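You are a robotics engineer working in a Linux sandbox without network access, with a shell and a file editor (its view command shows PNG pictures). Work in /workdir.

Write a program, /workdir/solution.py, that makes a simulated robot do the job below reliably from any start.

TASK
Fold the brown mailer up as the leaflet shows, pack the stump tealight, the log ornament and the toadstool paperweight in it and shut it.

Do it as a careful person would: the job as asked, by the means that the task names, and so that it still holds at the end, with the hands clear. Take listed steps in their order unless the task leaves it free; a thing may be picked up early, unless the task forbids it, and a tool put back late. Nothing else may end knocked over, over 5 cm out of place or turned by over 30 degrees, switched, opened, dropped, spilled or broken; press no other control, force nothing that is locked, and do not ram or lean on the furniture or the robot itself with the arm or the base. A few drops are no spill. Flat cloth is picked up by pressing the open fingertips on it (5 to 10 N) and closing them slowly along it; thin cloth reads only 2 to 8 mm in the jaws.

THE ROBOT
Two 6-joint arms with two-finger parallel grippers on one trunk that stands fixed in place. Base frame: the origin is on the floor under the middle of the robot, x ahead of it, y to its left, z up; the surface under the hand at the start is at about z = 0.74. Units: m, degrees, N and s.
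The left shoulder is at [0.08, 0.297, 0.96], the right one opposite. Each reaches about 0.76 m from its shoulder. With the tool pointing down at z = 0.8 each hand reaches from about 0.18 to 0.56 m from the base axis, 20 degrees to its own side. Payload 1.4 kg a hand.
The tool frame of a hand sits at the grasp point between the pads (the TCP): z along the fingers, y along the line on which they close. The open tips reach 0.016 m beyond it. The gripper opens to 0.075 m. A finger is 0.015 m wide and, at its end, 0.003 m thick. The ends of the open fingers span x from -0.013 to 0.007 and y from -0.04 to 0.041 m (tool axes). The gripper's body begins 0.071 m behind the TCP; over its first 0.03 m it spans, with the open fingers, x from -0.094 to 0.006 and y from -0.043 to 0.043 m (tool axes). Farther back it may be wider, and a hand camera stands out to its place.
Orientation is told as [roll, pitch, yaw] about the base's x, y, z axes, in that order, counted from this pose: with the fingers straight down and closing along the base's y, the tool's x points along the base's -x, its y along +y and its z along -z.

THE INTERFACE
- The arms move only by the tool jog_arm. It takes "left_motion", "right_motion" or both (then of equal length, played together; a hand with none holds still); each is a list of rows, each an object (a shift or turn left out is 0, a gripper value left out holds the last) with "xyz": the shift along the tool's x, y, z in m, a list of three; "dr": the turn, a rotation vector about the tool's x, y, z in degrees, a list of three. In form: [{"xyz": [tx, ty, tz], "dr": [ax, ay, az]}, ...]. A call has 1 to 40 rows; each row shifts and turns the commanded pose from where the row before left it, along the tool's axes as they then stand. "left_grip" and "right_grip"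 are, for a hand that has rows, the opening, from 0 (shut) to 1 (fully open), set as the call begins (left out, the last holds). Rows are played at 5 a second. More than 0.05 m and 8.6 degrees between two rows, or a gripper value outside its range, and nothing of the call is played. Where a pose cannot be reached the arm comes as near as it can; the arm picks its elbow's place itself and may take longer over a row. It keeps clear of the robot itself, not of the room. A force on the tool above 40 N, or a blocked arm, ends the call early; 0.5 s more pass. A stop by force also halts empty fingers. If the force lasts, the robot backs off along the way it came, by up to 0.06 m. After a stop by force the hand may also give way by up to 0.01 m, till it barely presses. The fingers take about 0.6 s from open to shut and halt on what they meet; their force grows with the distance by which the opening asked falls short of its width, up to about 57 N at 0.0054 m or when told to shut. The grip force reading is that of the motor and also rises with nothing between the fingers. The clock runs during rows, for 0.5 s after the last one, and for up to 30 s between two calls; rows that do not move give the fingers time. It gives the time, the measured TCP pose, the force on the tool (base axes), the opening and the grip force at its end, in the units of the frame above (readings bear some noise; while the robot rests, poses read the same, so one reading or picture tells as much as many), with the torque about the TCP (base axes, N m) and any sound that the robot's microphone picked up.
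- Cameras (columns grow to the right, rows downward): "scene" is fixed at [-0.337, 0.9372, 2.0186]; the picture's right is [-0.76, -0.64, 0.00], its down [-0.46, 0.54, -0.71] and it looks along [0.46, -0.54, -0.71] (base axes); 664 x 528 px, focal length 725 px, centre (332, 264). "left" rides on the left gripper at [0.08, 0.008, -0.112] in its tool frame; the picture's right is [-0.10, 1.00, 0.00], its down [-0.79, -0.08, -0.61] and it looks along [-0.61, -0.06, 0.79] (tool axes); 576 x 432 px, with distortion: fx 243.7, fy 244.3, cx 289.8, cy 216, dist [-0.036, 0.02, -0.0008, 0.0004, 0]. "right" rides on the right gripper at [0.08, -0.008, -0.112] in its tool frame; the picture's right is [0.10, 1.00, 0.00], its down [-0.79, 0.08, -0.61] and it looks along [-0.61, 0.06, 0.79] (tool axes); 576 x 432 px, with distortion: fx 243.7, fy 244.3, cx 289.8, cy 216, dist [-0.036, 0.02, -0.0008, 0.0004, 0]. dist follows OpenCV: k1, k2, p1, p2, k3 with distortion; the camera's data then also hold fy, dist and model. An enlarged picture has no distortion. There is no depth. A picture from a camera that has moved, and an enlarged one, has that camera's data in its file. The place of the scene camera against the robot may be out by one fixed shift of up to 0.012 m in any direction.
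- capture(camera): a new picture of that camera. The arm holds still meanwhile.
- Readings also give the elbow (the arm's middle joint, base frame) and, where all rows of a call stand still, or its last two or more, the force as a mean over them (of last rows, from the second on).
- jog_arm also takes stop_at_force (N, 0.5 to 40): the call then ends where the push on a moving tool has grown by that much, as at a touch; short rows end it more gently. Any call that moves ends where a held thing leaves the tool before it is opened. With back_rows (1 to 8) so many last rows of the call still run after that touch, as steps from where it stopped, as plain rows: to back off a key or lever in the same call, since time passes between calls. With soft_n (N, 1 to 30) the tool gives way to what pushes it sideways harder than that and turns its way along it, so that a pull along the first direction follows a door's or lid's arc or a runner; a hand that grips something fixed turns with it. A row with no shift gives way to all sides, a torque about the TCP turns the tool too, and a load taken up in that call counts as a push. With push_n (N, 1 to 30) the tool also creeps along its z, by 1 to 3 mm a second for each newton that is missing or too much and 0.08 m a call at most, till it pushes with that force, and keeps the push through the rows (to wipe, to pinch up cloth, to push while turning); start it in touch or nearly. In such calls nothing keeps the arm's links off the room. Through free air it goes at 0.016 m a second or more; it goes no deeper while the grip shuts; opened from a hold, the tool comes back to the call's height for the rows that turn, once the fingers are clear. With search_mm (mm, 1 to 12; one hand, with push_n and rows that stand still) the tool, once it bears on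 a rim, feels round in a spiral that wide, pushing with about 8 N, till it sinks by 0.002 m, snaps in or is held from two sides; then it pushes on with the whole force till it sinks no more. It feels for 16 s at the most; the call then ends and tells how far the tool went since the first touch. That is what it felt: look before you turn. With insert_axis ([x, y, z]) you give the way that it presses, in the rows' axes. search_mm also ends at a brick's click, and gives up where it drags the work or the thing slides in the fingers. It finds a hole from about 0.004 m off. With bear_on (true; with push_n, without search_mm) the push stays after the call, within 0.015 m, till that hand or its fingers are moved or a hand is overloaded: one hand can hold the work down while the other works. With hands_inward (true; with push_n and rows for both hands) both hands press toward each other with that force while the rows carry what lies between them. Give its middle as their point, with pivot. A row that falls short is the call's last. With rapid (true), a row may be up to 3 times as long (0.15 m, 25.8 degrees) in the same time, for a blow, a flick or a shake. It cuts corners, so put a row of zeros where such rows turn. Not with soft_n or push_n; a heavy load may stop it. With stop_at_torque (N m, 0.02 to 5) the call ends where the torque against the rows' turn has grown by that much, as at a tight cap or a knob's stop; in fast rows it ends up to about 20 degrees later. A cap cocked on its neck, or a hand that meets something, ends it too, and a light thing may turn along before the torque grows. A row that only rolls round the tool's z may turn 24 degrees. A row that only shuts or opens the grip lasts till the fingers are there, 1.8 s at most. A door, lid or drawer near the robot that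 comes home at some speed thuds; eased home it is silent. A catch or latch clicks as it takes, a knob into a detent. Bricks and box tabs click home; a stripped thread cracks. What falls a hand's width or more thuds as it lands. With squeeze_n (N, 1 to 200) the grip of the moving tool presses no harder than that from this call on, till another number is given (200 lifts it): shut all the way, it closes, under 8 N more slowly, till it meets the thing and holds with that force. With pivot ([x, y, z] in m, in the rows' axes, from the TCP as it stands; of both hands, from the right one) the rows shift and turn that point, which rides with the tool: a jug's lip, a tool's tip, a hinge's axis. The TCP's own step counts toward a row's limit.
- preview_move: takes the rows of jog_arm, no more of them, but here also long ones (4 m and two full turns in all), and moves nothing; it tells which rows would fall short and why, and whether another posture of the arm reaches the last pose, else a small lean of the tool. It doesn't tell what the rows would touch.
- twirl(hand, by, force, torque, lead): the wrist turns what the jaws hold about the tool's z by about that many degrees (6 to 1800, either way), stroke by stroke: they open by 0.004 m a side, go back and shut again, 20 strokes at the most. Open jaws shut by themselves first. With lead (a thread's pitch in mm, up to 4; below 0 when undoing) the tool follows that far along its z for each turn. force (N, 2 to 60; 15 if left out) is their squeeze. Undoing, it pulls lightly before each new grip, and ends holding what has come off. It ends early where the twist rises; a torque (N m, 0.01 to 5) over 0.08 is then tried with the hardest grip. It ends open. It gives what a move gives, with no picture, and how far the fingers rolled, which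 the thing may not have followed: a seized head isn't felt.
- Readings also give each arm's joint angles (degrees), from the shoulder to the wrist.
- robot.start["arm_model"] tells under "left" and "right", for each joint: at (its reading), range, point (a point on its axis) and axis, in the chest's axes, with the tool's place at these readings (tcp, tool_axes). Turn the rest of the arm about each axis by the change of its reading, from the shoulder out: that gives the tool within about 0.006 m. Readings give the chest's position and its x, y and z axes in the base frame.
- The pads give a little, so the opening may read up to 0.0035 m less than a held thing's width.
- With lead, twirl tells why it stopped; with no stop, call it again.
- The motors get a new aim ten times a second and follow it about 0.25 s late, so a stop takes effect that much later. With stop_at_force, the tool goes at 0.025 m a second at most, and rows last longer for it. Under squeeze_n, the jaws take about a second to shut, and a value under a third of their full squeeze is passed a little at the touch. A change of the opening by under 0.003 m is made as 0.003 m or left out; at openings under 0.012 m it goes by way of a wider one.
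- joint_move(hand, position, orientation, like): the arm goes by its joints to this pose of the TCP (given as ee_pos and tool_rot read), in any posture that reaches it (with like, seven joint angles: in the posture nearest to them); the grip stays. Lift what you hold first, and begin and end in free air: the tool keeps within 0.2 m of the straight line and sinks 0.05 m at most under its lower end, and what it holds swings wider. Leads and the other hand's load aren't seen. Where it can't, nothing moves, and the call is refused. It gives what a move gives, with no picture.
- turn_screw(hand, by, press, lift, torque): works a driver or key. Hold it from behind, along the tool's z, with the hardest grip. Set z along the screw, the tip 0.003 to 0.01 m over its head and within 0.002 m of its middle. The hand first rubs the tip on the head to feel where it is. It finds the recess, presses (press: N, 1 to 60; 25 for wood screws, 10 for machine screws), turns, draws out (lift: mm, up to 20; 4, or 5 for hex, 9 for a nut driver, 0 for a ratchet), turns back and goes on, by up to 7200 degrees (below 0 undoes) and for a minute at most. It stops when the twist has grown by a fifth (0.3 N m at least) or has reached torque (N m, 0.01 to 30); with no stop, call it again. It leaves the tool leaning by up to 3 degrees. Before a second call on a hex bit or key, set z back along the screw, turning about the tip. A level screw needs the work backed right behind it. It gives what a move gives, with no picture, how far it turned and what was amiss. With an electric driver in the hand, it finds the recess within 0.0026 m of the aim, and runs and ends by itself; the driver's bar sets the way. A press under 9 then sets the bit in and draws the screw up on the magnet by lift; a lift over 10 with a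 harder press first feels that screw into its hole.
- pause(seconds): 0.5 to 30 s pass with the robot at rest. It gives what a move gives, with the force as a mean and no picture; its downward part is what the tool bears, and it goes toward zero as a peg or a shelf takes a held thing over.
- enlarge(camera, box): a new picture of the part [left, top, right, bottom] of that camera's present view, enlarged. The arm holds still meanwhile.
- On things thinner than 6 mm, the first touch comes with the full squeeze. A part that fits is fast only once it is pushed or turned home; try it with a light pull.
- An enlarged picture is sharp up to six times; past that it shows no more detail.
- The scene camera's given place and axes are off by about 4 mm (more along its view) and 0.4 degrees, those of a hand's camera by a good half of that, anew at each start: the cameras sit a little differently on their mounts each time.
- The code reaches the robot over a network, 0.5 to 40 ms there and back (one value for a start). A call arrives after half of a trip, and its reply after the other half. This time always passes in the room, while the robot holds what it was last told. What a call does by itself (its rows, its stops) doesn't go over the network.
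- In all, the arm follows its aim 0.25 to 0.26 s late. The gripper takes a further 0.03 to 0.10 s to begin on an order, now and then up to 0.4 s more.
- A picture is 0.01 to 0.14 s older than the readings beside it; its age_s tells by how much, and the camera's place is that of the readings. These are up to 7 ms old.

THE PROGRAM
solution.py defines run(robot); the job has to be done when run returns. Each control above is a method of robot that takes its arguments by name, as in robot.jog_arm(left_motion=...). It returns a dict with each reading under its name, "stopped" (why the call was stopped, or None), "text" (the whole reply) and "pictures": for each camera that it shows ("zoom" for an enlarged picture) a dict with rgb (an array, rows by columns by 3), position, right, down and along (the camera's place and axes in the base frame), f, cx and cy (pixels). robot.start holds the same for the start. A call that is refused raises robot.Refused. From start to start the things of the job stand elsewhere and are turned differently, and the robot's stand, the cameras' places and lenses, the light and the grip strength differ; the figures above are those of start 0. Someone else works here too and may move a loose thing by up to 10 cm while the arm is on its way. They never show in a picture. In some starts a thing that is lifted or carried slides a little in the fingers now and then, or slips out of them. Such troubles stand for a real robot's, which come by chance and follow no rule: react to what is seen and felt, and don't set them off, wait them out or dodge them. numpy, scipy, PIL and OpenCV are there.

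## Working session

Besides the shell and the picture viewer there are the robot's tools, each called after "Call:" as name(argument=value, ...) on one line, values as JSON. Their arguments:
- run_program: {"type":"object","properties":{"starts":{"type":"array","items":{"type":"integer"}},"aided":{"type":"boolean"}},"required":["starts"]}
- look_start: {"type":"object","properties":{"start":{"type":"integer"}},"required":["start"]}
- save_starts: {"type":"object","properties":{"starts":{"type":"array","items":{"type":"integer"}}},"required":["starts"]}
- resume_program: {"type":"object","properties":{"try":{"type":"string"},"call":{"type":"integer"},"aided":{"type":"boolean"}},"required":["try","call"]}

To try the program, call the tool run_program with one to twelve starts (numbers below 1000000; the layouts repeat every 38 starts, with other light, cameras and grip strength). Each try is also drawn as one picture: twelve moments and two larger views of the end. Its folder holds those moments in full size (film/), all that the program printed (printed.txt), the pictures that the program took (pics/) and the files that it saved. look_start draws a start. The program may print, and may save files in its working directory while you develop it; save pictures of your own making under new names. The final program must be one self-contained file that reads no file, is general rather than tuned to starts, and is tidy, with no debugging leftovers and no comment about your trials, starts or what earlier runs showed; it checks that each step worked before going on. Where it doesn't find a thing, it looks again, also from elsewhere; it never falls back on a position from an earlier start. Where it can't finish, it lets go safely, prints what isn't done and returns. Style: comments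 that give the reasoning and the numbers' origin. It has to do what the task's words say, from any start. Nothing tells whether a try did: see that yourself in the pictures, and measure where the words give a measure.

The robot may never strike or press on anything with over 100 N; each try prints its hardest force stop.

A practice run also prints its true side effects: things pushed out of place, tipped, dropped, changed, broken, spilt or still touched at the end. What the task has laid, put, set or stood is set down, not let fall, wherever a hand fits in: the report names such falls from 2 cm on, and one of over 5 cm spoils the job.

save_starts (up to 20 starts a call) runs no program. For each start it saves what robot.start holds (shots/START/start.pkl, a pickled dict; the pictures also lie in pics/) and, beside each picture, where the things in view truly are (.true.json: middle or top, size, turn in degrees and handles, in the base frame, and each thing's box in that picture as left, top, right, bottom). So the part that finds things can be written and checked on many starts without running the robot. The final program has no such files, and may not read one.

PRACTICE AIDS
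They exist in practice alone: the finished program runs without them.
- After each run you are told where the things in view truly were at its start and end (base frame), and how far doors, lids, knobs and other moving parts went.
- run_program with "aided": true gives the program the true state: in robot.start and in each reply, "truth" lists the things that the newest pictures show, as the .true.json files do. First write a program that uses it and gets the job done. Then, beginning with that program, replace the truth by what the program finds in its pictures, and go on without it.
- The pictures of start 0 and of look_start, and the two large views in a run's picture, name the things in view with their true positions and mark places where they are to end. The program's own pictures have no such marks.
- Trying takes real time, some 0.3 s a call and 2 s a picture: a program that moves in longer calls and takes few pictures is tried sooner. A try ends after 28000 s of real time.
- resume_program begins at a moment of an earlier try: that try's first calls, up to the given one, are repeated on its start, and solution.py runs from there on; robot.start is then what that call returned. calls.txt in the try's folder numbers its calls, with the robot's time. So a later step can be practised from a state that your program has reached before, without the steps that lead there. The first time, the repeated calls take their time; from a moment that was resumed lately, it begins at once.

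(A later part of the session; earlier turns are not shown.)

Call:
run_program(starts=[1034,1044,1047,1048,1049,1050,1051,1052,1053,1054,1055,1056], aided=false)

```text
start 1034: the program ran to its end; ended at 760 s after 530 calls; force stops 0; side effects: none; picture: runs/074_start1034/film.png
truly, at the start (base frame, m): brown mailer middle [0.365, 0.035, 0.741], turned -84.0 degrees; stump tealight middle [0.314, 0.386, 0.75], turned 125.0 degrees; brown mailer inside top [0.369, 0.035, 0.743], turned -84.0 degrees; log ornament middle [0.247, 0.288, 0.75], turned 57.0 degrees; toadstool paperweight middle [0.338, -0.29, 0.75], turned -94.0 degrees; brown mailer right front ear middle [0.295, -0.087, 0.741], turned to -0.0 degrees (shut 90.0, open 0.0); brown mailer right outer wall middle [0.377, -0.088, 0.741], turned to -0.0 degrees (shut 90.0, open 0.0); brown mailer right wall top middle [0.381, -0.12, 0.741], turned to 0.0 degrees (shut 90.0, open 0.0); brown mailer right inner wall middle [0.384, -0.152, 0.741], turned to 0.0 degrees (shut 90.0, open 0.0); brown mailer front wall middle [0.282, 0.026, 0.741], turned to 0.0 degrees (shut 90.0, open 0.0); brown mailer right back ear middle [0.458, -0.07, 0.741], turned to 0.0 degrees (shut 90.0, open 0.0); brown mailer back wall middle [0.448, 0.043, 0.741], turned to -0.0 degrees (shut 90.0, open 0.0); brown mailer left inner wall middle [0.345, 0.222, 0.741], turned to 0.0 degrees (shut 90.0, open 0.0); brown mailer left wall top middle [0.349, 0.19, 0.741], turned to 0.0 degrees (shut 90.0, open 0.0); brown mailer left outer wall middle [0.352, 0.157, 0.741], turned to -0.0 degrees (shut 90.0, open 0.0); brown mailer left front ear middle [0.271, 0.139, 0.741], turned to -0.0 degrees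 (shut 90.0, open 0.0)
truly, at the end (base frame, m): brown mailer right wall top middle [0.44, -0.089, 0.8], turned to 93.0 degrees (shut 90.0, open 0.0); brown mailer left wall top middle [0.44, 0.092, 0.8], turned to 93.3 degrees (shut 90.0, open 0.0); brown mailer right outer wall middle [0.44, -0.092, 0.771], turned to 89.5 degrees (shut 90.0, open 0.0); brown mailer left outer wall middle [0.44, 0.095, 0.771], turned to 89.5 degrees (shut 90.0, open 0.0); brown mailer right lid wing middle [0.441, -0.079, 0.777], turned to 94.5 degrees (shut 90.0, open 0.0); brown mailer right inner wall middle [0.44, -0.085, 0.771], turned to 86.3 degrees (shut 90.0, open 0.0); brown mailer left lid wing middle [0.441, 0.082, 0.777], turned to 94.8 degrees (shut 90.0, open 0.0); brown mailer left inner wall middle [0.44, 0.088, 0.771], turned to 86.0 degrees (shut 90.0, open 0.0); brown mailer lid middle [0.44, 0.002, 0.798], turned to 91.4 degrees (shut 90.0, open 0.0); brown mailer front wall middle [0.385, 0.002, 0.771], turned to 89.2 degrees (shut 90.0, open 0.0); brown mailer tuck flap middle [0.388, 0.002, 0.77], turned to 88.2 degrees (shut 90.0, open 0.0); brown mailer back wall middle [0.493, 0.002, 0.771], turned to 91.2 degrees (shut 90.0, open 0.0); mailer leaflet middle [0.76, 0.081, 0.873], turned -93.0 degrees
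truly, parts that move: brown mailer right front ear turns from 90 (shut) to 0 (open) degrees: -0 at the start, -35.1 to 172 on the way, 89.5 at the end; brown mailer right outer wall turns from 90 (shut) to 0 (open) degrees: -0 at the start, -0 to 96.7 on the way, 89.5 at the end; brown mailer right wall top turns from 90 (shut) to 0 (open) degrees: 0 at the start, -0.2 to 99.1 on the way, 93 at the end; brown mailer right inner wall turns from 90 (shut) to 0 (open) degrees: 0 at the start, 0 to 109 on the way, 86.3 at the end; brown mailer front wall turns from 90 (shut) to 0 (open) degrees: 0 at the start, -0.1 to 149.2 on the way, 89.2 at the end; brown mailer right back ear turns from 90 (shut) to 0 (open) degrees: 0 at the start, -55.4 to 169.6 on the way, 89.5 at the end; brown mailer back wall turns from 90 (shut) to 0 (open) degrees: -0 at the start, -0 to 154.5 on the way, 91.2 at the end; brown mailer left inner wall turns from 90 (shut) to 0 (open) degrees: 0 at the start, 0 to 111.7 on the way, 86 at the end
Done: the mailer is folded, packed and shut.

start 1044: the program ran to its end; ended at 731 s after 504 calls; force stops 0; side effects: none; picture: runs/074_start1044/film.png
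truly, at the start (base frame, m): brown mailer middle [0.336, 0.093, 0.741], turned -68.0 degrees; stump tealight middle [0.264, 0.384, 0.75], turned 44.0 degrees; brown mailer inside top [0.34, 0.095, 0.743], turned -68.0 degrees; log ornament middle [0.285, 0.51, 0.75], turned -51.0 degrees; toadstool paperweight middle [0.238, -0.149, 0.75], turned 179.0 degrees; brown mailer front wall middle [0.259, 0.062, 0.741], turned to -0.0 degrees (shut 90.0, open 0.0); brown mailer right front ear middle [0.302, -0.043, 0.741], turned to -0.0 degrees (shut 90.0, open 0.0); brown mailer right outer wall middle [0.382, -0.021, 0.741], turned to -0.0 degrees (shut 90.0, open 0.0); brown mailer left front ear middle [0.217, 0.168, 0.741], turned to -0.0 degrees (shut 90.0, open 0.0); brown mailer right wall top middle [0.394, -0.051, 0.741], turned to 0.0 degrees (shut 90.0, open 0.0); brown mailer back wall middle [0.414, 0.125, 0.741], turned to -0.0 degrees (shut 90.0, open 0.0); brown mailer left outer wall middle [0.29, 0.207, 0.741], turned to -0.0 degrees (shut 90.0, open 0.0); brown mailer right inner wall middle [0.406, -0.081, 0.741], turned to 0.0 degrees (shut 90.0, open 0.0); brown mailer right back ear middle [0.455, 0.019, 0.741], turned to 0.0 degrees (shut 90.0, open 0.0); brown mailer left wall top middle [0.278, 0.238, 0.741], turned to 0.0 degrees (shut 90.0, open 0.0); brown mailer left back ear middle [0.37, 0.229, 0.741], turned to 0.0 degrees (shut 90.0, open 0.0)
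truly, at the end (base frame, m): brown mailer right wall top middle [0.435, -0.102, 0.8], turned to 92.8 degrees (shut 90.0, open 0.0); brown mailer left wall top middle [0.44, 0.078, 0.8], turned to 93.4 degrees (shut 90.0, open 0.0); brown mailer right outer wall middle [0.435, -0.106, 0.771], turned to 89.5 degrees (shut 90.0, open 0.0); brown mailer left outer wall middle [0.44, 0.081, 0.771], turned to 89.5 degrees (shut 90.0, open 0.0); brown mailer right lid wing middle [0.436, -0.092, 0.777], turned to 94.7 degrees (shut 90.0, open 0.0); brown mailer right inner wall middle [0.435, -0.098, 0.771], turned to 86.5 degrees (shut 90.0, open 0.0); brown mailer left lid wing middle [0.441, 0.068, 0.777], turned to 95.2 degrees (shut 90.0, open 0.0); brown mailer left inner wall middle [0.44, 0.074, 0.771], turned to 85.9 degrees (shut 90.0, open 0.0); brown mailer lid middle [0.438, -0.012, 0.798], turned to 91.4 degrees (shut 90.0, open 0.0); brown mailer front wall middle [0.383, -0.011, 0.771], turned to 89.3 degrees (shut 90.0, open 0.0); brown mailer tuck flap middle [0.386, -0.011, 0.77], turned to 88.1 degrees (shut 90.0, open 0.0); brown mailer back wall middle [0.491, -0.013, 0.771], turned to 91.1 degrees (shut 90.0, open 0.0); mailer leaflet middle [0.729, 0.081, 0.873], turned -89.0 degrees; resin scale middle [0.38, -0.67, 0.887], turned -90.0 degrees
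truly, parts that move: brown mailer front wall turns from 90 (shut) to 0 (open) degrees: -0 at the start, -0.1 to 145.3 on the way, 89.3 at the end; brown mailer right front ear turns from 90 (shut) to 0 (open) degrees: -0 at the start, -23.1 to 172 on the way, 89.5 at the end; brown mailer right outer wall turns from 90 (shut) to 0 (open) degrees: -0 at the start, -0 to 90.6 on the way, 89.5 at the end; brown mailer left front ear turns from 90 (shut) to 0 (open) degrees: -0 at the start, -23.1 to 172 on the way, 89.5 at the end; brown mailer right wall top turns from 90 (shut) to 0 (open) degrees: 0 at the start, 0 to 94.9 on the way, 92.8 at the end; brown mailer back wall turns from 90 (shut) to 0 (open) degrees: -0 at the start, -0 to 154.1 on the way, 91.1 at the end; brown mailer left outer wall turns from 90 (shut) to 0 (open) degrees: -0 at the start, -0 to 91.9 on the way, 89.5 at the end; brown mailer right inner wall turns from 90 (shut) to 0 (open) degrees: 0 at the start, 0 to 111.6 on the way, 86.5 at the end
Done: the mailer is folded, packed and shut.

start 1047: the program ran to its end; ended at 835 s after 567 calls; force stops 0; side effects: none; picture: runs/074_start1047/film.png
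truly, at the start (base frame, m): brown mailer middle [0.415, 0.024, 0.741], turned -123.0 degrees; stump tealight middle [0.536, 0.416, 0.75], turned 27.0 degrees; brown mailer inside top [0.418, 0.022, 0.743], turned -123.0 degrees; log ornament middle [0.568, 0.273, 0.75], turned 153.0 degrees; toadstool paperweight middle [0.391, -0.319, 0.75], turned -21.0 degrees; brown mailer right wall top middle [0.331, -0.107, 0.741], turned to 0.0 degrees (shut 90.0, open 0.0); brown mailer right inner wall middle [0.313, -0.134, 0.741], turned to 0.0 degrees (shut 90.0, open 0.0); brown mailer right outer wall middle [0.348, -0.08, 0.741], turned to -0.0 degrees (shut 90.0, open 0.0); brown mailer right front ear middle [0.284, -0.027, 0.741], turned to -0.0 degrees (shut 90.0, open 0.0); brown mailer right back ear middle [0.423, -0.116, 0.741], turned to 0.0 degrees (shut 90.0, open 0.0); brown mailer front wall middle [0.345, 0.069, 0.741], turned to -0.0 degrees (shut 90.0, open 0.0); brown mailer back wall middle [0.485, -0.021, 0.741], turned to -0.0 degrees (shut 90.0, open 0.0); brown mailer right lid wing middle [0.498, -0.153, 0.741], turned to 0.0 degrees (shut 90.0, open 0.0); brown mailer left front ear middle [0.408, 0.164, 0.741], turned to -0.0 degrees (shut 90.0, open 0.0); brown mailer lid middle [0.554, -0.066, 0.741], turned to -0.0 degrees (shut 90.0, open 0.0); brown mailer left outer wall middle [0.482, 0.127, 0.741], turned to -0.0 degrees (shut 90.0, open 0.0)
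truly, at the end (base frame, m): brown mailer right wall top middle [0.418, -0.105, 0.8], turned to 92.4 degrees (shut 90.0, open 0.0); brown mailer left wall top middle [0.425, 0.075, 0.8], turned to 93.2 degrees (shut 90.0, open 0.0); brown mailer right outer wall middle [0.418, -0.108, 0.771], turned to 89.5 degrees (shut 90.0, open 0.0); brown mailer left outer wall middle [0.425, 0.079, 0.771], turned to 89.5 degrees (shut 90.0, open 0.0); brown mailer right lid wing middle [0.419, -0.095, 0.777], turned to 95.8 degrees (shut 90.0, open 0.0); brown mailer right inner wall middle [0.418, -0.101, 0.771], turned to 86.9 degrees (shut 90.0, open 0.0); brown mailer left lid wing middle [0.425, 0.065, 0.777], turned to 94.6 degrees (shut 90.0, open 0.0); brown mailer left inner wall middle [0.425, 0.072, 0.771], turned to 86.1 degrees (shut 90.0, open 0.0); brown mailer lid middle [0.422, -0.015, 0.798], turned to 91.4 degrees (shut 90.0, open 0.0); brown mailer front wall middle [0.367, -0.013, 0.771], turned to 89.3 degrees (shut 90.0, open 0.0); brown mailer tuck flap middle [0.37, -0.013, 0.77], turned to 88.1 degrees (shut 90.0, open 0.0); brown mailer back wall middle [0.475, -0.017, 0.771], turned to 91.1 degrees (shut 90.0, open 0.0)
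truly, parts that move: brown mailer right wall top turns from 90 (shut) to 0 (open) degrees: 0 at the start, 0 to 98.8 on the way, 92.4 at the end; brown mailer right inner wall turns from 90 (shut) to 0 (open) degrees: 0 at the start, 0 to 110.8 on the way, 86.9 at the end; brown mailer right outer wall turns from 90 (shut) to 0 (open) degrees: -0 at the start, -0 to 95.7 on the way, 89.5 at the end; brown mailer right front ear turns from 90 (shut) to 0 (open) degrees: -0 at the start, -32.6 to 172 on the way, 89.5 at the end; brown mailer right back ear turns from 90 (shut) to 0 (open) degrees: 0 at the start, -73.1 to 169.6 on the way, 89.5 at the end; brown mailer front wall turns from 90 (shut) to 0 (open) degrees: -0 at the start, -0.1 to 148.5 on the way, 89.3 at the end; brown mailer back wall turns from 90 (shut) to 0 (open) degrees: -0 at the start, -0 to 159.7 on the way, 91.1 at the end; brown mailer right lid wing turns from 90 (shut) to 0 (open) degrees: 0 at the start, 0 to 172 on the way, 95.8 at the end
Done: the mailer is folded, packed and shut.

start 1048: the program ran to its end; ended at 761 s after 522 calls; force stops 1, the hardest at 40 N; side effects: none; picture: runs/074_start1048/film.png
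truly, at the start (base frame, m): brown mailer middle [0.407, 0.004, 0.741], turned -101.0 degrees; stump tealight middle [0.324, 0.222, 0.75], turned 47.0 degrees; brown mailer inside top [0.411, 0.003, 0.743], turned -101.0 degrees; log ornament middle [0.447, 0.277, 0.75], turned -112.0 degrees; toadstool paperweight middle [0.598, -0.297, 0.75], turned -25.0 degrees; brown mailer left front ear middle [0.348, 0.131, 0.741], turned to -0.0 degrees (shut 90.0, open 0.0); brown mailer left wall top middle [0.437, 0.157, 0.741], turned to 0.0 degrees (shut 90.0, open 0.0); brown mailer left outer wall middle [0.43, 0.125, 0.741], turned to -0.0 degrees (shut 90.0, open 0.0); brown mailer left inner wall middle [0.443, 0.189, 0.741], turned to 0.0 degrees (shut 90.0, open 0.0); brown mailer front wall middle [0.325, 0.02, 0.741], turned to 0.0 degrees (shut 90.0, open 0.0); brown mailer left back ear middle [0.509, 0.1, 0.741], turned to 0.0 degrees (shut 90.0, open 0.0); brown mailer right front ear middle [0.304, -0.092, 0.741], turned to -0.0 degrees (shut 90.0, open 0.0); brown mailer right outer wall middle [0.383, -0.117, 0.741], turned to -0.0 degrees (shut 90.0, open 0.0); brown mailer right wall top middle [0.377, -0.149, 0.741], turned to 0.0 degrees (shut 90.0, open 0.0); brown mailer right inner wall middle [0.371, -0.181, 0.741], turned to 0.0 degrees (shut 90.0, open 0.0); brown mailer back wall middle [0.489, -0.012, 0.741], turned to -0.0 degrees (shut 90.0, open 0.0)
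truly, at the end (base frame, m): brown mailer right wall top middle [0.43, -0.084, 0.8], turned to 92.5 degrees (shut 90.0, open 0.0); brown mailer left wall top middle [0.427, 0.096, 0.8], turned to 93.3 degrees (shut 90.0, open 0.0); brown mailer right outer wall middle [0.43, -0.087, 0.771], turned to 89.5 degrees (shut 90.0, open 0.0); brown mailer right lid wing middle [0.431, -0.074, 0.777], turned to 95.2 degrees (shut 90.0, open 0.0); brown mailer right inner wall middle [0.43, -0.08, 0.771], turned to 86.8 degrees (shut 90.0, open 0.0); brown mailer left outer wall middle [0.427, 0.1, 0.771], turned to 89.5 degrees (shut 90.0, open 0.0); brown mailer left lid wing middle [0.429, 0.086, 0.777], turned to 95.2 degrees (shut 90.0, open 0.0); brown mailer left inner wall middle [0.428, 0.092, 0.771], turned to 86.0 degrees (shut 90.0, open 0.0); brown mailer lid middle [0.429, 0.006, 0.798], turned to 91.4 degrees (shut 90.0, open 0.0); brown mailer front wall middle [0.374, 0.005, 0.771], turned to 89.3 degrees (shut 90.0, open 0.0); brown mailer tuck flap middle [0.377, 0.005, 0.77], turned to 88.2 degrees (shut 90.0, open 0.0); brown mailer back wall middle [0.482, 0.007, 0.771], turned to 91.1 degrees (shut 90.0, open 0.0)
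truly, parts that move: brown mailer left front ear turns from 90 (shut) to 0 (open) degrees: -0 at the start, -37.6 to 172 on the way, 89.5 at the end; brown mailer left wall top turns from 90 (shut) to 0 (open) degrees: 0 at the start, 0 to 98.1 on the way, 93.3 at the end; brown mailer left outer wall turns from 90 (shut) to 0 (open) degrees: -0 at the start, -0 to 93.5 on the way, 89.5 at the end; brown mailer left inner wall turns from 90 (shut) to 0 (open) degrees: 0 at the start, 0 to 111.5 on the way, 86 at the end; brown mailer front wall turns from 90 (shut) to 0 (open) degrees: 0 at the start, -0.1 to 150.1 on the way, 89.3 at the end; brown mailer left back ear turns from 90 (shut) to 0 (open) degrees: 0 at the start, -69.8 to 172 on the way, 89.5 at the end; brown mailer right front ear turns from 90 (shut) to 0 (open) degrees: -0 at the start, -37.6 to 172 on the way, 89.5 at the end; brown mailer right outer wall turns from 90 (shut) to 0 (open) degrees: -0 at the start, -0.3 to 94.6 on the way, 89.5 at the end
Done: the mailer is folded, packed and shut.

start 1049: the program ran to its end; ended at 683 s after 472 calls; force stops 0; side effects: none; picture: runs/074_start1049/film.png
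truly, at the start (base frame, m): brown mailer middle [0.426, 0.036, 0.741], turned 129.0 degrees; stump tealight middle [0.337, 0.428, 0.75], turned -67.0 degrees; brown mailer inside top [0.423, 0.033, 0.743], turned 129.0 degrees; log ornament middle [0.417, 0.252, 0.75], turned -47.0 degrees; toadstool paperweight middle [0.31, -0.329, 0.75], turned 170.0 degrees; brown mailer lid middle [0.297, -0.068, 0.741], turned to -0.0 degrees (shut 90.0, open 0.0); brown mailer tuck flap middle [0.235, -0.116, 0.741], turned to -0.0 degrees (shut 90.0, open 0.0); brown mailer right lid wing middle [0.232, 0.013, 0.741], turned to 0.0 degrees (shut 90.0, open 0.0); brown mailer back wall middle [0.361, -0.017, 0.741], turned to -0.0 degrees (shut 90.0, open 0.0); brown mailer right back ear middle [0.291, 0.073, 0.741], turned to 0.0 degrees (shut 90.0, open 0.0); brown mailer left lid wing middle [0.361, -0.149, 0.741], turned to 0.0 degrees (shut 90.0, open 0.0); brown mailer left back ear middle [0.433, -0.105, 0.741], turned to 0.0 degrees (shut 90.0, open 0.0); brown mailer right inner wall middle [0.309, 0.183, 0.741], turned to 0.0 degrees (shut 90.0, open 0.0); brown mailer right outer wall middle [0.35, 0.132, 0.741], turned to -0.0 degrees (shut 90.0, open 0.0); brown mailer right wall top middle [0.329, 0.157, 0.741], turned to 0.0 degrees (shut 90.0, open 0.0); brown mailer right front ear middle [0.42, 0.176, 0.741], turned to -0.0 degrees (shut 90.0, open 0.0)
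truly, at the end (base frame, m): brown mailer right wall top middle [0.437, -0.083, 0.8], turned to 93.0 degrees (shut 90.0, open 0.0); brown mailer left wall top middle [0.437, 0.097, 0.8], turned to 93.4 degrees (shut 90.0, open 0.0); brown mailer right outer wall middle [0.437, -0.087, 0.771], turned to 89.5 degrees (shut 90.0, open 0.0); brown mailer right lid wing middle [0.438, -0.073, 0.777], turned to 94.6 degrees (shut 90.0, open 0.0); brown mailer right inner wall middle [0.437, -0.08, 0.771], turned to 86.3 degrees (shut 90.0, open 0.0); brown mailer left outer wall middle [0.437, 0.1, 0.771], turned to 89.5 degrees (shut 90.0, open 0.0); brown mailer left lid wing middle [0.438, 0.087, 0.777], turned to 94.5 degrees (shut 90.0, open 0.0); brown mailer left inner wall middle [0.437, 0.093, 0.771], turned to 85.9 degrees (shut 90.0, open 0.0); brown mailer lid middle [0.437, 0.007, 0.798], turned to 91.4 degrees (shut 90.0, open 0.0); brown mailer front wall middle [0.383, 0.007, 0.771], turned to 89.3 degrees (shut 90.0, open 0.0); brown mailer tuck flap middle [0.386, 0.007, 0.77], turned to 88.2 degrees (shut 90.0, open 0.0); brown mailer back wall middle [0.49, 0.007, 0.771], turned to 91.1 degrees (shut 90.0, open 0.0); mailer leaflet middle [0.765, -0.041, 0.873], turned -91.0 degrees
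truly, parts that move: brown mailer lid turns from 90 (shut) to 0 (open) degrees: -0 at the start, -38 to 91.4 on the way, 91.4 at the end; brown mailer tuck flap turns from 90 (shut) to 0 (open) degrees: -0 at the start, -0.6 to 127.3 on the way, 88.2 at the end; brown mailer right lid wing turns from 90 (shut) to 0 (open) degrees: 0 at the start, 0 to 172 on the way, 94.6 at the end; brown mailer back wall turns from 90 (shut) to 0 (open) degrees: -0 at the start, -0 to 158.4 on the way, 91.1 at the end; brown mailer right back ear turns from 90 (shut) to 0 (open) degrees: 0 at the start, -68.7 to 162.6 on the way, 89.5 at the end; brown mailer left lid wing turns from 90 (shut) to 0 (open) degrees: 0 at the start, 0 to 172 on the way, 94.5 at the end; brown mailer left back ear turns from 90 (shut) to 0 (open) degrees: 0 at the start, -68.7 to 172 on the way, 89.5 at the end; brown mailer right inner wall turns from 90 (shut) to 0 (open) degrees: 0 at the start, 0 to 110.6 on the way, 86.3 at the end
Done: the mailer is folded, packed and shut.

start 1050: the program ran to its end; ended at 736 s after 505 calls; force stops 0; side effects: none; picture: runs/074_start1050/film.png
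truly, at the start (base frame, m): brown mailer middle [0.289, 0.087, 0.741], turned -91.0 degrees; stump tealight middle [0.28, 0.397, 0.75], turned 168.0 degrees; brown mailer inside top [0.293, 0.087, 0.743], turned -91.0 degrees; log ornament middle [0.458, 0.357, 0.75], turned 166.0 degrees; toadstool paperweight middle [0.502, -0.191, 0.75], turned -151.0 degrees; brown mailer right outer wall middle [0.286, -0.036, 0.741], turned to -0.0 degrees (shut 90.0, open 0.0); brown mailer right wall top middle [0.285, -0.069, 0.741], turned to 0.0 degrees (shut 90.0, open 0.0); brown mailer right front ear middle [0.204, -0.025, 0.741], turned to -0.0 degrees (shut 90.0, open 0.0); brown mailer right inner wall middle [0.285, -0.101, 0.741], turned to 0.0 degrees (shut 90.0, open 0.0); brown mailer right back ear middle [0.368, -0.028, 0.741], turned to 0.0 degrees (shut 90.0, open 0.0); brown mailer front wall middle [0.206, 0.089, 0.741], turned to -0.0 degrees (shut 90.0, open 0.0); brown mailer back wall middle [0.372, 0.085, 0.741], turned to -0.0 degrees (shut 90.0, open 0.0); brown mailer right lid wing middle [0.452, -0.02, 0.741], turned to 0.0 degrees (shut 90.0, open 0.0); brown mailer left wall top middle [0.292, 0.243, 0.741], turned to 0.0 degrees (shut 90.0, open 0.0); brown mailer left inner wall middle [0.293, 0.275, 0.741], turned to 0.0 degrees (shut 90.0, open 0.0); brown mailer left outer wall middle [0.291, 0.21, 0.741], turned to -0.0 degrees (shut 90.0, open 0.0)
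truly, at the end (base frame, m): brown mailer right wall top middle [0.43, -0.091, 0.8], turned to 93.0 degrees (shut 90.0, open 0.0); brown mailer left wall top middle [0.43, 0.089, 0.8], turned to 93.4 degrees (shut 90.0, open 0.0); brown mailer right outer wall middle [0.43, -0.095, 0.771], turned to 89.5 degrees (shut 90.0, open 0.0); brown mailer left outer wall middle [0.43, 0.093, 0.771], turned to 89.5 degrees (shut 90.0, open 0.0); brown mailer right lid wing middle [0.431, -0.081, 0.777], turned to 94.7 degrees (shut 90.0, open 0.0); brown mailer right inner wall middle [0.43, -0.087, 0.771], turned to 86.3 degrees (shut 90.0, open 0.0); brown mailer left lid wing middle [0.431, 0.079, 0.777], turned to 94.7 degrees (shut 90.0, open 0.0); brown mailer left inner wall middle [0.43, 0.085, 0.771], turned to 85.9 degrees (shut 90.0, open 0.0); brown mailer lid middle [0.431, -0.001, 0.798], turned to 91.4 degrees (shut 90.0, open 0.0); brown mailer front wall middle [0.376, -0.001, 0.771], turned to 89.3 degrees (shut 90.0, open 0.0); brown mailer tuck flap middle [0.379, -0.001, 0.77], turned to 88.1 degrees (shut 90.0, open 0.0); brown mailer back wall middle [0.484, -0.001, 0.771], turned to 91.1 degrees (shut 90.0, open 0.0); mailer leaflet middle [0.74, 0.05, 0.873], turned -85.0 degrees
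truly, parts that move: brown mailer right outer wall turns from 90 (shut) to 0 (open) degrees: -0 at the start, -0 to 94.4 on the way, 89.5 at the end; brown mailer right wall top turns from 90 (shut) to 0 (open) degrees: 0 at the start, 0 to 98.1 on the way, 93 at the end; brown mailer right front ear turns from 90 (shut) to 0 (open) degrees: -0 at the start, -34.3 to 172 on the way, 89.5 at the end; brown mailer right inner wall turns from 90 (shut) to 0 (open) degrees: 0 at the start, 0 to 110.5 on the way, 86.3 at the end; brown mailer right back ear turns from 90 (shut) to 0 (open) degrees: 0 at the start, -65.4 to 164.7 on the way, 89.5 at the end; brown mailer front wall turns from 90 (shut) to 0 (open) degrees: -0 at the start, -0 to 148.9 on the way, 89.3 at the end; brown mailer back wall turns from 90 (shut) to 0 (open) degrees: -0 at the start, -0 to 157.5 on the way, 91.1 at the end; brown mailer right lid wing turns from 90 (shut) to 0 (open) degrees: 0 at the start, 0 to 172 on the way, 94.7 at the end
Done: the mailer is folded, packed and shut.

start 1051: the program ran to its end; ended at 697 s after 484 calls; force stops 0; side effects: none; picture: runs/074_start1051/film.png
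truly, at the start (base frame, m): brown mailer middle [0.375, 0.024, 0.741], turned -74.0 degrees; stump tealight middle [0.395, 0.351, 0.75], turned 171.0 degrees; brown mailer inside top [0.379, 0.025, 0.743], turned -74.0 degrees; log ornament middle [0.594, 0.3, 0.75], turned 91.0 degrees; toadstool paperweight middle [0.539, -0.203, 0.75], turned -149.0 degrees; brown mailer left inner wall middle [0.325, 0.205, 0.741], turned to 0.0 degrees (shut 90.0, open 0.0); resin scale middle [0.38, -0.72, 0.887], turned -90.0 degrees; brown mailer left wall top middle [0.333, 0.174, 0.741], turned to 0.0 degrees (shut 90.0, open 0.0); brown mailer left outer wall middle [0.342, 0.142, 0.741], turned to -0.0 degrees (shut 90.0, open 0.0); brown mailer left back ear middle [0.424, 0.155, 0.741], turned to 0.0 degrees (shut 90.0, open 0.0); brown mailer left front ear middle [0.265, 0.111, 0.741], turned to -0.0 degrees (shut 90.0, open 0.0); brown mailer left lid wing middle [0.507, 0.168, 0.741], turned to 0.0 degrees (shut 90.0, open 0.0); brown mailer back wall middle [0.456, 0.046, 0.741], turned to -0.0 degrees (shut 90.0, open 0.0); brown mailer front wall middle [0.295, 0.002, 0.741], turned to -0.0 degrees (shut 90.0, open 0.0); brown mailer lid middle [0.534, 0.068, 0.741], turned to -0.0 degrees (shut 90.0, open 0.0); brown mailer right inner wall middle [0.425, -0.157, 0.741], turned to 0.0 degrees (shut 90.0, open 0.0)
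truly, at the end (base frame, m): brown mailer right wall top middle [0.439, -0.089, 0.8], turned to 92.6 degrees (shut 90.0, open 0.0); brown mailer left wall top middle [0.435, 0.091, 0.8], turned to 93.8 degrees (shut 90.0, open 0.0); brown mailer right outer wall middle [0.439, -0.092, 0.771], turned to 89.5 degrees (shut 90.0, open 0.0); brown mailer right lid wing middle [0.44, -0.079, 0.777], turned to 95.3 degrees (shut 90.0, open 0.0); brown mailer right inner wall middle [0.439, -0.085, 0.771], turned to 86.7 degrees (shut 90.0, open 0.0); brown mailer left outer wall middle [0.435, 0.095, 0.771], turned to 89.6 degrees (shut 90.0, open 0.0); brown mailer left lid wing middle [0.436, 0.081, 0.777], turned to 94.8 degrees (shut 90.0, open 0.0); brown mailer left inner wall middle [0.435, 0.088, 0.771], turned to 85.4 degrees (shut 90.0, open 0.0); brown mailer lid middle [0.437, 0.001, 0.798], turned to 91.4 degrees (shut 90.0, open 0.0); brown mailer front wall middle [0.383, 0.0, 0.771], turned to 89.3 degrees (shut 90.0, open 0.0); brown mailer tuck flap middle [0.386, 0.0, 0.77], turned to 88.2 degrees (shut 90.0, open 0.0); brown mailer back wall middle [0.49, 0.002, 0.771], turned to 91.1 degrees (shut 90.0, open 0.0); mailer leaflet middle [0.747, 0.0, 0.873], turned -95.0 degrees
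truly, parts that move: brown mailer left inner wall turns from 90 (shut) to 0 (open) degrees: 0 at the start, 0 to 110.9 on the way, 85.4 at the end; brown mailer left wall top turns from 90 (shut) to 0 (open) degrees: 0 at the start, 0 to 99 on the way, 93.8 at the end; brown mailer left outer wall turns from 90 (shut) to 0 (open) degrees: -0 at the start, -0 to 92.1 on the way, 89.6 at the end; brown mailer left back ear turns from 90 (shut) to 0 (open) degrees: 0 at the start, -71.6 to 172 on the way, 89.5 at the end; brown mailer left front ear turns from 90 (shut) to 0 (open) degrees: -0 at the start, -22.4 to 172 on the way, 89.5 at the end; brown mailer left lid wing turns from 90 (shut) to 0 (open) degrees: 0 at the start, 0 to 172 on the way, 94.8 at the end; brown mailer back wall turns from 90 (shut) to 0 (open) degrees: -0 at the start, -0 to 159.3 on the way, 91.1 at the end; brown mailer front wall turns from 90 (shut) to 0 (open) degrees: -0 at the start, -0.1 to 145.3 on the way, 89.3 at the end
Done: the mailer is folded, packed and shut.

start 1052: the program ran to its end; ended at 701 s after 480 calls; force stops 0; side effects: none; picture: runs/074_start1052/film.png
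truly, at the start (base frame, m): brown mailer middle [0.385, 0.05, 0.741], turned -97.0 degrees; stump tealight middle [0.339, 0.505, 0.75], turned -36.0 degrees; brown mailer inside top [0.389, 0.05, 0.743], turned -97.0 degrees; log ornament middle [0.329, 0.342, 0.75], turned -90.0 degrees; toadstool paperweight middle [0.46, -0.2, 0.75], turned 174.0 degrees; brown mailer left front ear middle [0.317, 0.172, 0.741], turned to -0.0 degrees (shut 90.0, open 0.0); brown mailer left inner wall middle [0.407, 0.237, 0.741], turned to 0.0 degrees (shut 90.0, open 0.0); brown mailer left wall top middle [0.403, 0.205, 0.741], turned to 0.0 degrees (shut 90.0, open 0.0); brown mailer left outer wall middle [0.399, 0.172, 0.741], turned to -0.0 degrees (shut 90.0, open 0.0); brown mailer front wall middle [0.302, 0.06, 0.741], turned to 0.0 degrees (shut 90.0, open 0.0); brown mailer left back ear middle [0.48, 0.153, 0.741], turned to 0.0 degrees (shut 90.0, open 0.0); resin scale middle [0.43, -0.67, 0.887], turned -90.0 degrees; brown mailer right inner wall middle [0.363, -0.137, 0.741], turned to 0.0 degrees (shut 90.0, open 0.0); brown mailer back wall middle [0.468, 0.04, 0.741], turned to -0.0 degrees (shut 90.0, open 0.0); brown mailer right wall top middle [0.367, -0.105, 0.741], turned to 0.0 degrees (shut 90.0, open 0.0); brown mailer left lid wing middle [0.562, 0.134, 0.741], turned to 0.0 degrees (shut 90.0, open 0.0)
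truly, at the end (base frame, m): brown mailer right wall top middle [0.425, -0.093, 0.8], turned to 92.8 degrees (shut 90.0, open 0.0); brown mailer left wall top middle [0.433, 0.087, 0.8], turned to 92.8 degrees (shut 90.0, open 0.0); brown mailer right outer wall middle [0.424, -0.097, 0.771], turned to 89.5 degrees (shut 90.0, open 0.0); brown mailer left outer wall middle [0.433, 0.09, 0.771], turned to 89.5 degrees (shut 90.0, open 0.0); brown mailer right lid wing middle [0.426, -0.084, 0.777], turned to 94.5 degrees (shut 90.0, open 0.0); brown mailer right inner wall middle [0.425, -0.09, 0.771], turned to 86.5 degrees (shut 90.0, open 0.0); brown mailer left lid wing middle [0.434, 0.077, 0.777], turned to 94.6 degrees (shut 90.0, open 0.0); brown mailer left inner wall middle [0.433, 0.083, 0.771], turned to 86.5 degrees (shut 90.0, open 0.0); brown mailer lid middle [0.429, -0.003, 0.798], turned to 91.4 degrees (shut 90.0, open 0.0); brown mailer front wall middle [0.375, -0.001, 0.771], turned to 89.2 degrees (shut 90.0, open 0.0); brown mailer tuck flap middle [0.378, -0.001, 0.77], turned to 88.2 degrees (shut 90.0, open 0.0); brown mailer back wall middle [0.482, -0.006, 0.771], turned to 91.2 degrees (shut 90.0, open 0.0); mailer leaflet middle [0.763, 0.165, 0.873], turned -77.0 degrees; resin scale middle [0.43, -0.67, 0.887], turned -90.0 degrees
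truly, parts that move: brown mailer left front ear turns from 90 (shut) to 0 (open) degrees: -0 at the start, -55.1 to 172 on the way, 89.5 at the end; brown mailer left inner wall turns from 90 (shut) to 0 (open) degrees: 0 at the start, 0 to 111.6 on the way, 86.5 at the end; brown mailer left wall top turns from 90 (shut) to 0 (open) degrees: 0 at the start, 0 to 99 on the way, 92.8 at the end; brown mailer left outer wall turns from 90 (shut) to 0 (open) degrees: -0 at the start, -0 to 92.7 on the way, 89.5 at the end; brown mailer front wall turns from 90 (shut) to 0 (open) degrees: 0 at the start, -0.1 to 155.4 on the way, 89.2 at the end; brown mailer left back ear turns from 90 (shut) to 0 (open) degrees: 0 at the start, -50.1 to 172 on the way, 89.5 at the end; brown mailer right inner wall turns from 90 (shut) to 0 (open) degrees: 0 at the start, -0.4 to 111.4 on the way, 86.5 at the end; brown mailer back wall turns from 90 (shut) to 0 (open) degrees: -0 at the start, -0 to 152.9 on the way, 91.2 at the end
Done: the mailer is folded, packed and shut.

start 1053: the program ran to its end; ended at 727 s after 501 calls; force stops 0; side effects: none; picture: runs/074_start1053/film.png
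truly, at the start (base frame, m): brown mailer middle [0.35, 0.102, 0.741], turned -80.0 degrees; stump tealight middle [0.568, 0.289, 0.75], turned -173.0 degrees; brown mailer inside top [0.354, 0.102, 0.743], turned -80.0 degrees; log ornament middle [0.376, 0.467, 0.75], turned 124.0 degrees; toadstool paperweight middle [0.473, -0.163, 0.75], turned -138.0 degrees; brown mailer right front ear middle [0.288, -0.024, 0.741], turned to -0.0 degrees (shut 90.0, open 0.0); brown mailer right outer wall middle [0.371, -0.02, 0.741], turned to -0.0 degrees (shut 90.0, open 0.0); brown mailer right wall top middle [0.376, -0.052, 0.741], turned to 0.0 degrees (shut 90.0, open 0.0); brown mailer front wall middle [0.268, 0.088, 0.741], turned to -0.0 degrees (shut 90.0, open 0.0); brown mailer right inner wall middle [0.382, -0.084, 0.741], turned to 0.0 degrees (shut 90.0, open 0.0); brown mailer right back ear middle [0.45, 0.003, 0.741], turned to 0.0 degrees (shut 90.0, open 0.0); brown mailer left wall top middle [0.324, 0.255, 0.741], turned to 0.0 degrees (shut 90.0, open 0.0); brown mailer left outer wall middle [0.33, 0.223, 0.741], turned to -0.0 degrees (shut 90.0, open 0.0); brown mailer left inner wall middle [0.319, 0.287, 0.741], turned to 0.0 degrees (shut 90.0, open 0.0); brown mailer left front ear middle [0.25, 0.2, 0.741], turned to -0.0 degrees (shut 90.0, open 0.0); brown mailer left back ear middle [0.412, 0.227, 0.741], turned to 0.0 degrees (shut 90.0, open 0.0)
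truly, at the end (base frame, m): brown mailer middle [0.425, -0.004, 0.741], turned -91.0 degrees; brown mailer left wall top middle [0.426, 0.086, 0.8], turned to 93.5 degrees (shut 90.0, open 0.0); brown mailer right wall top middle [0.423, -0.095, 0.8], turned to 93.1 degrees (shut 90.0, open 0.0); brown mailer left outer wall middle [0.426, 0.089, 0.771], turned to 89.5 degrees (shut 90.0, open 0.0); brown mailer right outer wall middle [0.423, -0.098, 0.771], turned to 89.5 degrees (shut 90.0, open 0.0); brown mailer left lid wing middle [0.427, 0.076, 0.777], turned to 94.6 degrees (shut 90.0, open 0.0); brown mailer left inner wall middle [0.426, 0.082, 0.771], turned to 85.8 degrees (shut 90.0, open 0.0); brown mailer right lid wing middle [0.424, -0.084, 0.777], turned to 95.0 degrees (shut 90.0, open 0.0); brown mailer right inner wall middle [0.423, -0.091, 0.771], turned to 86.2 degrees (shut 90.0, open 0.0); brown mailer lid middle [0.425, -0.004, 0.798], turned to 91.4 degrees (shut 90.0, open 0.0); brown mailer front wall middle [0.37, -0.003, 0.771], turned to 89.3 degrees (shut 90.0, open 0.0); brown mailer tuck flap middle [0.373, -0.004, 0.77], turned to 88.2 degrees (shut 90.0, open 0.0); brown mailer back wall middle [0.478, -0.005, 0.771], turned to 91.1 degrees (shut 90.0, open 0.0); mailer leaflet middle [0.784, 0.125, 0.873], turned -88.0 degrees
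truly, parts that move: brown mailer right front ear turns from 90 (shut) to 0 (open) degrees: -0 at the start, -23.7 to 172 on the way, 89.5 at the end; brown mailer right outer wall turns from 90 (shut) to 0 (open) degrees: -0 at the start, -0 to 93.8 on the way, 89.5 at the end; brown mailer right wall top turns from 90 (shut) to 0 (open) degrees: 0 at the start, 0 to 98.3 on the way, 93.1 at the end; brown mailer front wall turns from 90 (shut) to 0 (open) degrees: -0 at the start, -0.1 to 145.7 on the way, 89.3 at the end; brown mailer right inner wall turns from 90 (shut) to 0 (open) degrees: 0 at the start, 0 to 111.4 on the way, 86.2 at the end; brown mailer right back ear turns from 90 (shut) to 0 (open) degrees: 0 at the start, -65.7 to 164.9 on the way, 89.5 at the end; brown mailer left wall top turns from 90 (shut) to 0 (open) degrees: 0 at the start, 0 to 99.1 on the way, 93.5 at the end; brown mailer left outer wall turns from 90 (shut) to 0 (open) degrees: -0 at the start, -0 to 91.8 on the way, 89.5 at the end
Done: the mailer is folded, packed and shut.

start 1054: the program ran to its end; ended at 689 s after 479 calls; force stops 0; side effects: none; picture: runs/074_start1054/film.png
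truly, at the start (base frame, m): brown mailer middle [0.481, 0.062, 0.741], turned -60.0 degrees; stump tealight middle [0.449, 0.503, 0.75], turned -50.0 degrees; brown mailer inside top [0.485, 0.064, 0.743], turned -60.0 degrees; log ornament middle [0.366, 0.322, 0.75], turned -38.0 degrees; toadstool paperweight middle [0.414, -0.226, 0.75], turned -53.0 degrees; brown mailer left inner wall middle [0.387, 0.225, 0.741], turned to 0.0 degrees (shut 90.0, open 0.0); brown mailer left wall top middle [0.403, 0.197, 0.741], turned to 0.0 degrees (shut 90.0, open 0.0); brown mailer front wall middle [0.409, 0.02, 0.741], turned to -0.0 degrees (shut 90.0, open 0.0); brown mailer left outer wall middle [0.419, 0.169, 0.741], turned to -0.0 degrees (shut 90.0, open 0.0); brown mailer left front ear middle [0.353, 0.119, 0.741], turned to -0.0 degrees (shut 90.0, open 0.0); brown mailer right front ear middle [0.467, -0.077, 0.741], turned to -0.0 degrees (shut 90.0, open 0.0); brown mailer left back ear middle [0.495, 0.202, 0.741], turned to 0.0 degrees (shut 90.0, open 0.0); brown mailer right outer wall middle [0.543, -0.044, 0.741], turned to -0.0 degrees (shut 90.0, open 0.0); brown mailer left lid wing middle [0.573, 0.235, 0.741], turned to 0.0 degrees (shut 90.0, open 0.0); brown mailer right wall top middle [0.559, -0.073, 0.741], turned to 0.0 degrees (shut 90.0, open 0.0); brown mailer back wall middle [0.553, 0.104, 0.741], turned to -0.0 degrees (shut 90.0, open 0.0)
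truly, at the end (base frame, m): brown mailer right wall top middle [0.429, -0.102, 0.8], turned to 92.8 degrees (shut 90.0, open 0.0); brown mailer left wall top middle [0.43, 0.079, 0.8], turned to 93.5 degrees (shut 90.0, open 0.0); brown mailer right outer wall middle [0.429, -0.105, 0.771], turned to 89.5 degrees (shut 90.0, open 0.0); brown mailer left outer wall middle [0.43, 0.082, 0.771], turned to 89.5 degrees (shut 90.0, open 0.0); brown mailer right lid wing middle [0.43, -0.092, 0.777], turned to 94.5 degrees (shut 90.0, open 0.0); brown mailer right inner wall middle [0.429, -0.098, 0.771], turned to 86.5 degrees (shut 90.0, open 0.0); brown mailer left lid wing middle [0.431, 0.068, 0.777], turned to 95.0 degrees (shut 90.0, open 0.0); brown mailer left inner wall middle [0.43, 0.075, 0.771], turned to 85.8 degrees (shut 90.0, open 0.0); brown mailer lid middle [0.43, -0.012, 0.798], turned to 91.5 degrees (shut 90.0, open 0.0); brown mailer front wall middle [0.376, -0.011, 0.771], turned to 89.3 degrees (shut 90.0, open 0.0); brown mailer tuck flap middle [0.379, -0.011, 0.77], turned to 88.1 degrees (shut 90.0, open 0.0); brown mailer back wall middle [0.483, -0.012, 0.771], turned to 91.1 degrees (shut 90.0, open 0.0); resin scale middle [0.48, -0.67, 0.887], turned -90.0 degrees
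truly, parts that move: brown mailer left inner wall turns from 90 (shut) to 0 (open) degrees: 0 at the start, 0 to 110.7 on the way, 85.8 at the end; brown mailer left wall top turns from 90 (shut) to 0 (open) degrees: 0 at the start, 0 to 99.1 on the way, 93.5 at the end; brown mailer front wall turns from 90 (shut) to 0 (open) degrees: -0 at the start, -0.1 to 146.3 on the way, 89.3 at the end; brown mailer left outer wall turns from 90 (shut) to 0 (open) degrees: -0 at the start, -0 to 94.6 on the way, 89.5 at the end; brown mailer left front ear turns from 90 (shut) to 0 (open) degrees: -0 at the start, -25.2 to 172 on the way, 89.5 at the end; brown mailer right front ear turns from 90 (shut) to 0 (open) degrees: -0 at the start, -25.2 to 172 on the way, 89.5 at the end; brown mailer left back ear turns from 90 (shut) to 0 (open) degrees: 0 at the start, -62.5 to 172 on the way, 89.5 at the end; brown mailer right outer wall turns from 90 (shut) to 0 (open) degrees: -0 at the start, -0 to 95.1 on the way, 89.5 at the end
Done: the mailer is folded, packed and shut.

start 1055: the program ran to its end; ended at 756 s after 519 calls; force stops 1, the hardest at 40 N; side effects: none; picture: runs/074_start1055/film.png
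truly, at the start (base frame, m): brown mailer middle [0.401, -0.056, 0.741], turned -80.0 degrees; stump tealight middle [0.538, 0.193, 0.75], turned -144.0 degrees; brown mailer inside top [0.405, -0.056, 0.743], turned -80.0 degrees; log ornament middle [0.516, 0.333, 0.75], turned -136.0 degrees; toadstool paperweight middle [0.597, -0.314, 0.75], turned -68.0 degrees; brown mailer front wall middle [0.319, -0.071, 0.741], turned to -0.0 degrees (shut 90.0, open 0.0); brown mailer left inner wall middle [0.368, 0.129, 0.741], turned to 0.0 degrees (shut 90.0, open 0.0); brown mailer left wall top middle [0.374, 0.097, 0.741], turned to 0.0 degrees (shut 90.0, open 0.0); brown mailer left front ear middle [0.3, 0.041, 0.741], turned to -0.0 degrees (shut 90.0, open 0.0); brown mailer left outer wall middle [0.379, 0.065, 0.741], turned to -0.0 degrees (shut 90.0, open 0.0); brown mailer right front ear middle [0.339, -0.183, 0.741], turned to -0.0 degrees (shut 90.0, open 0.0); brown mailer right outer wall middle [0.422, -0.178, 0.741], turned to -0.0 degrees (shut 90.0, open 0.0); brown mailer left back ear middle [0.462, 0.07, 0.741], turned to 0.0 degrees (shut 90.0, open 0.0); brown mailer right wall top middle [0.428, -0.21, 0.741], turned to 0.0 degrees (shut 90.0, open 0.0); brown mailer back wall middle [0.483, -0.042, 0.741], turned to -0.0 degrees (shut 90.0, open 0.0); brown mailer right inner wall middle [0.433, -0.242, 0.741], turned to 0.0 degrees (shut 90.0, open 0.0)
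truly, at the end (base frame, m): brown mailer right wall top middle [0.427, -0.104, 0.8], turned to 93.1 degrees (shut 90.0, open 0.0); brown mailer left wall top middle [0.429, 0.076, 0.8], turned to 93.6 degrees (shut 90.0, open 0.0); brown mailer right outer wall middle [0.427, -0.107, 0.771], turned to 89.5 degrees (shut 90.0, open 0.0); brown mailer left outer wall middle [0.429, 0.08, 0.771], turned to 89.5 degrees (shut 90.0, open 0.0); brown mailer right lid wing middle [0.428, -0.094, 0.777], turned to 95.1 degrees (shut 90.0, open 0.0); brown mailer right inner wall middle [0.427, -0.1, 0.771], turned to 86.2 degrees (shut 90.0, open 0.0); brown mailer left lid wing middle [0.43, 0.066, 0.777], turned to 94.5 degrees (shut 90.0, open 0.0); brown mailer left inner wall middle [0.429, 0.072, 0.771], turned to 85.7 degrees (shut 90.0, open 0.0); brown mailer lid middle [0.428, -0.014, 0.798], turned to 91.4 degrees (shut 90.0, open 0.0); brown mailer front wall middle [0.373, -0.013, 0.771], turned to 89.3 degrees (shut 90.0, open 0.0); brown mailer tuck flap middle [0.376, -0.013, 0.77], turned to 88.1 degrees (shut 90.0, open 0.0); brown mailer back wall middle [0.481, -0.014, 0.771], turned to 91.1 degrees (shut 90.0, open 0.0)
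truly, parts that move: brown mailer front wall turns from 90 (shut) to 0 (open) degrees: -0 at the start, -0 to 149.4 on the way, 89.3 at the end; brown mailer left inner wall turns from 90 (shut) to 0 (open) degrees: 0 at the start, 0 to 111.9 on the way, 85.7 at the end; brown mailer left wall top turns from 90 (shut) to 0 (open) degrees: 0 at the start, 0 to 98.6 on the way, 93.6 at the end; brown mailer left front ear turns from 90 (shut) to 0 (open) degrees: -0 at the start, -35.7 to 172 on the way, 89.5 at the end; brown mailer left outer wall turns from 90 (shut) to 0 (open) degrees: -0 at the start, -0 to 92.3 on the way, 89.5 at the end; brown mailer right front ear turns from 90 (shut) to 0 (open) degrees: -0 at the start, -35.7 to 172 on the way, 89.5 at the end; brown mailer right outer wall turns from 90 (shut) to 0 (open) degrees: -0 at the start, -0 to 95.6 on the way, 89.5 at the end; brown mailer left back ear turns from 90 (shut) to 0 (open) degrees: 0 at the start, -73.1 to 172 on the way, 89.5 at the end
Done: the mailer is folded, packed and shut.

start 1056: the program ran to its end; ended at 687 s after 477 calls; force stops 0; side effects: none; picture: runs/074_start1056/film.png
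truly, at the start (base frame, m): brown mailer middle [0.455, 0.011, 0.741], turned -68.0 degrees; stump tealight middle [0.458, 0.375, 0.75], turned 141.0 degrees; brown mailer inside top [0.459, 0.012, 0.743], turned -68.0 degrees; log ornament middle [0.628, 0.319, 0.75], turned 9.0 degrees; toadstool paperweight middle [0.419, -0.224, 0.75], turned 82.0 degrees; brown mailer left inner wall middle [0.386, 0.185, 0.741], turned to 0.0 degrees (shut 90.0, open 0.0); brown mailer front wall middle [0.378, -0.02, 0.741], turned to 0.0 degrees (shut 90.0, open 0.0); brown mailer left wall top middle [0.398, 0.155, 0.741], turned to 0.0 degrees (shut 90.0, open 0.0); brown mailer right front ear middle [0.421, -0.125, 0.741], turned to -0.0 degrees (shut 90.0, open 0.0); brown mailer left outer wall middle [0.41, 0.125, 0.741], turned to -0.0 degrees (shut 90.0, open 0.0); brown mailer left front ear middle [0.337, 0.086, 0.741], turned to -0.0 degrees (shut 90.0, open 0.0); brown mailer right outer wall middle [0.5, -0.104, 0.741], turned to -0.0 degrees (shut 90.0, open 0.0); brown mailer left back ear middle [0.49, 0.146, 0.741], turned to 0.0 degrees (shut 90.0, open 0.0); brown mailer right wall top middle [0.513, -0.134, 0.741], turned to 0.0 degrees (shut 90.0, open 0.0); brown mailer right inner wall middle [0.524, -0.164, 0.741], turned to 0.0 degrees (shut 90.0, open 0.0); brown mailer back wall middle [0.533, 0.041, 0.741], turned to -0.0 degrees (shut 90.0, open 0.0)
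truly, at the end (base frame, m): brown mailer right wall top middle [0.426, -0.097, 0.8], turned to 93.1 degrees (shut 90.0, open 0.0); brown mailer left wall top middle [0.424, 0.083, 0.8], turned to 93.6 degrees (shut 90.0, open 0.0); brown mailer left outer wall middle [0.424, 0.087, 0.771], turned to 89.5 degrees (shut 90.0, open 0.0); brown mailer right outer wall middle [0.426, -0.1, 0.771], turned to 89.5 degrees (shut 90.0, open 0.0); brown mailer right lid wing middle [0.427, -0.087, 0.777], turned to 94.4 degrees (shut 90.0, open 0.0); brown mailer right inner wall middle [0.426, -0.093, 0.771], turned to 86.2 degrees (shut 90.0, open 0.0); brown mailer left lid wing middle [0.425, 0.073, 0.777], turned to 94.8 degrees (shut 90.0, open 0.0); brown mailer left inner wall middle [0.424, 0.08, 0.771], turned to 85.7 degrees (shut 90.0, open 0.0); brown mailer lid middle [0.425, -0.007, 0.798], turned to 91.4 degrees (shut 90.0, open 0.0); brown mailer front wall middle [0.371, -0.008, 0.771], turned to 89.2 degrees (shut 90.0, open 0.0); brown mailer tuck flap middle [0.374, -0.007, 0.77], turned to 88.1 degrees (shut 90.0, open 0.0); brown mailer back wall middle [0.478, -0.006, 0.771], turned to 91.1 degrees (shut 90.0, open 0.0)
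truly, parts that move: brown mailer left inner wall turns from 90 (shut) to 0 (open) degrees: 0 at the start, 0 to 109.6 on the way, 85.7 at the end; brown mailer front wall turns from 90 (shut) to 0 (open) degrees: 0 at the start, -0.1 to 145.2 on the way, 89.2 at the end; brown mailer left wall top turns from 90 (shut) to 0 (open) degrees: 0 at the start, 0 to 99.1 on the way, 93.6 at the end; brown mailer right front ear turns from 90 (shut) to 0 (open) degrees: -0 at the start, -22.6 to 171.8 on the way, 89.5 at the end; brown mailer left outer wall turns from 90 (shut) to 0 (open) degrees: -0 at the start, -0.1 to 97.8 on the way, 89.5 at the end; brown mailer left front ear turns from 90 (shut) to 0 (open) degrees: -0 at the start, -22.6 to 172 on the way, 89.5 at the end; brown mailer right outer wall turns from 90 (shut) to 0 (open) degrees: -0 at the start, -0 to 95.5 on the way, 89.5 at the end; brown mailer left back ear turns from 90 (shut) to 0 (open) degrees: 0 at the start, -55.4 to 172 on the way, 89.5 at the end
Done: the mailer is folded, packed and shut.
```

```bash
cd /workdir; cat t19.py; python3 t19.py 074; for s in 1048 1055; do ls runs/074_start$s; grep -v "jog_arm\|capture\|enlarge" runs/074_start$s/calls.txt | tr '\n' ';'; echo; done
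```

```text
import sys,glob,cv2,numpy as np,json
rows=[]
for d in sorted(glob.glob('runs/%s_start*'%sys.argv[1])):
    t=[]
    for cam,k in (('left',-2),('right',-2),('zoom',-1)):
        f=sorted(glob.glob(d+'/pics/*_%s.png'%cam))[k]; im=cv2.imread(f)
        im=im[30:250,150:430] if cam!='zoom' else im[130:440,130:525]
        im=cv2.resize(im,(280,220),interpolation=cv2.INTER_AREA); im=(255*(im/255.)**.65).astype(np.uint8)
        cv2.putText(im,d[14:]+' '+f.split('/')[-1][:-4],(4,14),0,.45,(0,255,255),1); t.append(im)
    rows.append(np.hstack(t))
n=len(rows)//2
cv2.imwrite('v/a.png',np.hstack([np.vstack(rows[:n]),np.vstack(rows[n:])]))
calls.txt
film
film.png
pics
printed.txt
solution.py
1 0.8 s joint_move;2 1.5 s joint_move;297 431.1 s joint_move;298 431.8 s joint_move;302 436.1 s joint_move;
calls.txt
film
film.png
pics
printed.txt
solution.py
1 0.8 s joint_move;2 1.5 s joint_move;299 437.0 s joint_move;300 437.7 s joint_move;304 442.0 s joint_move;
```

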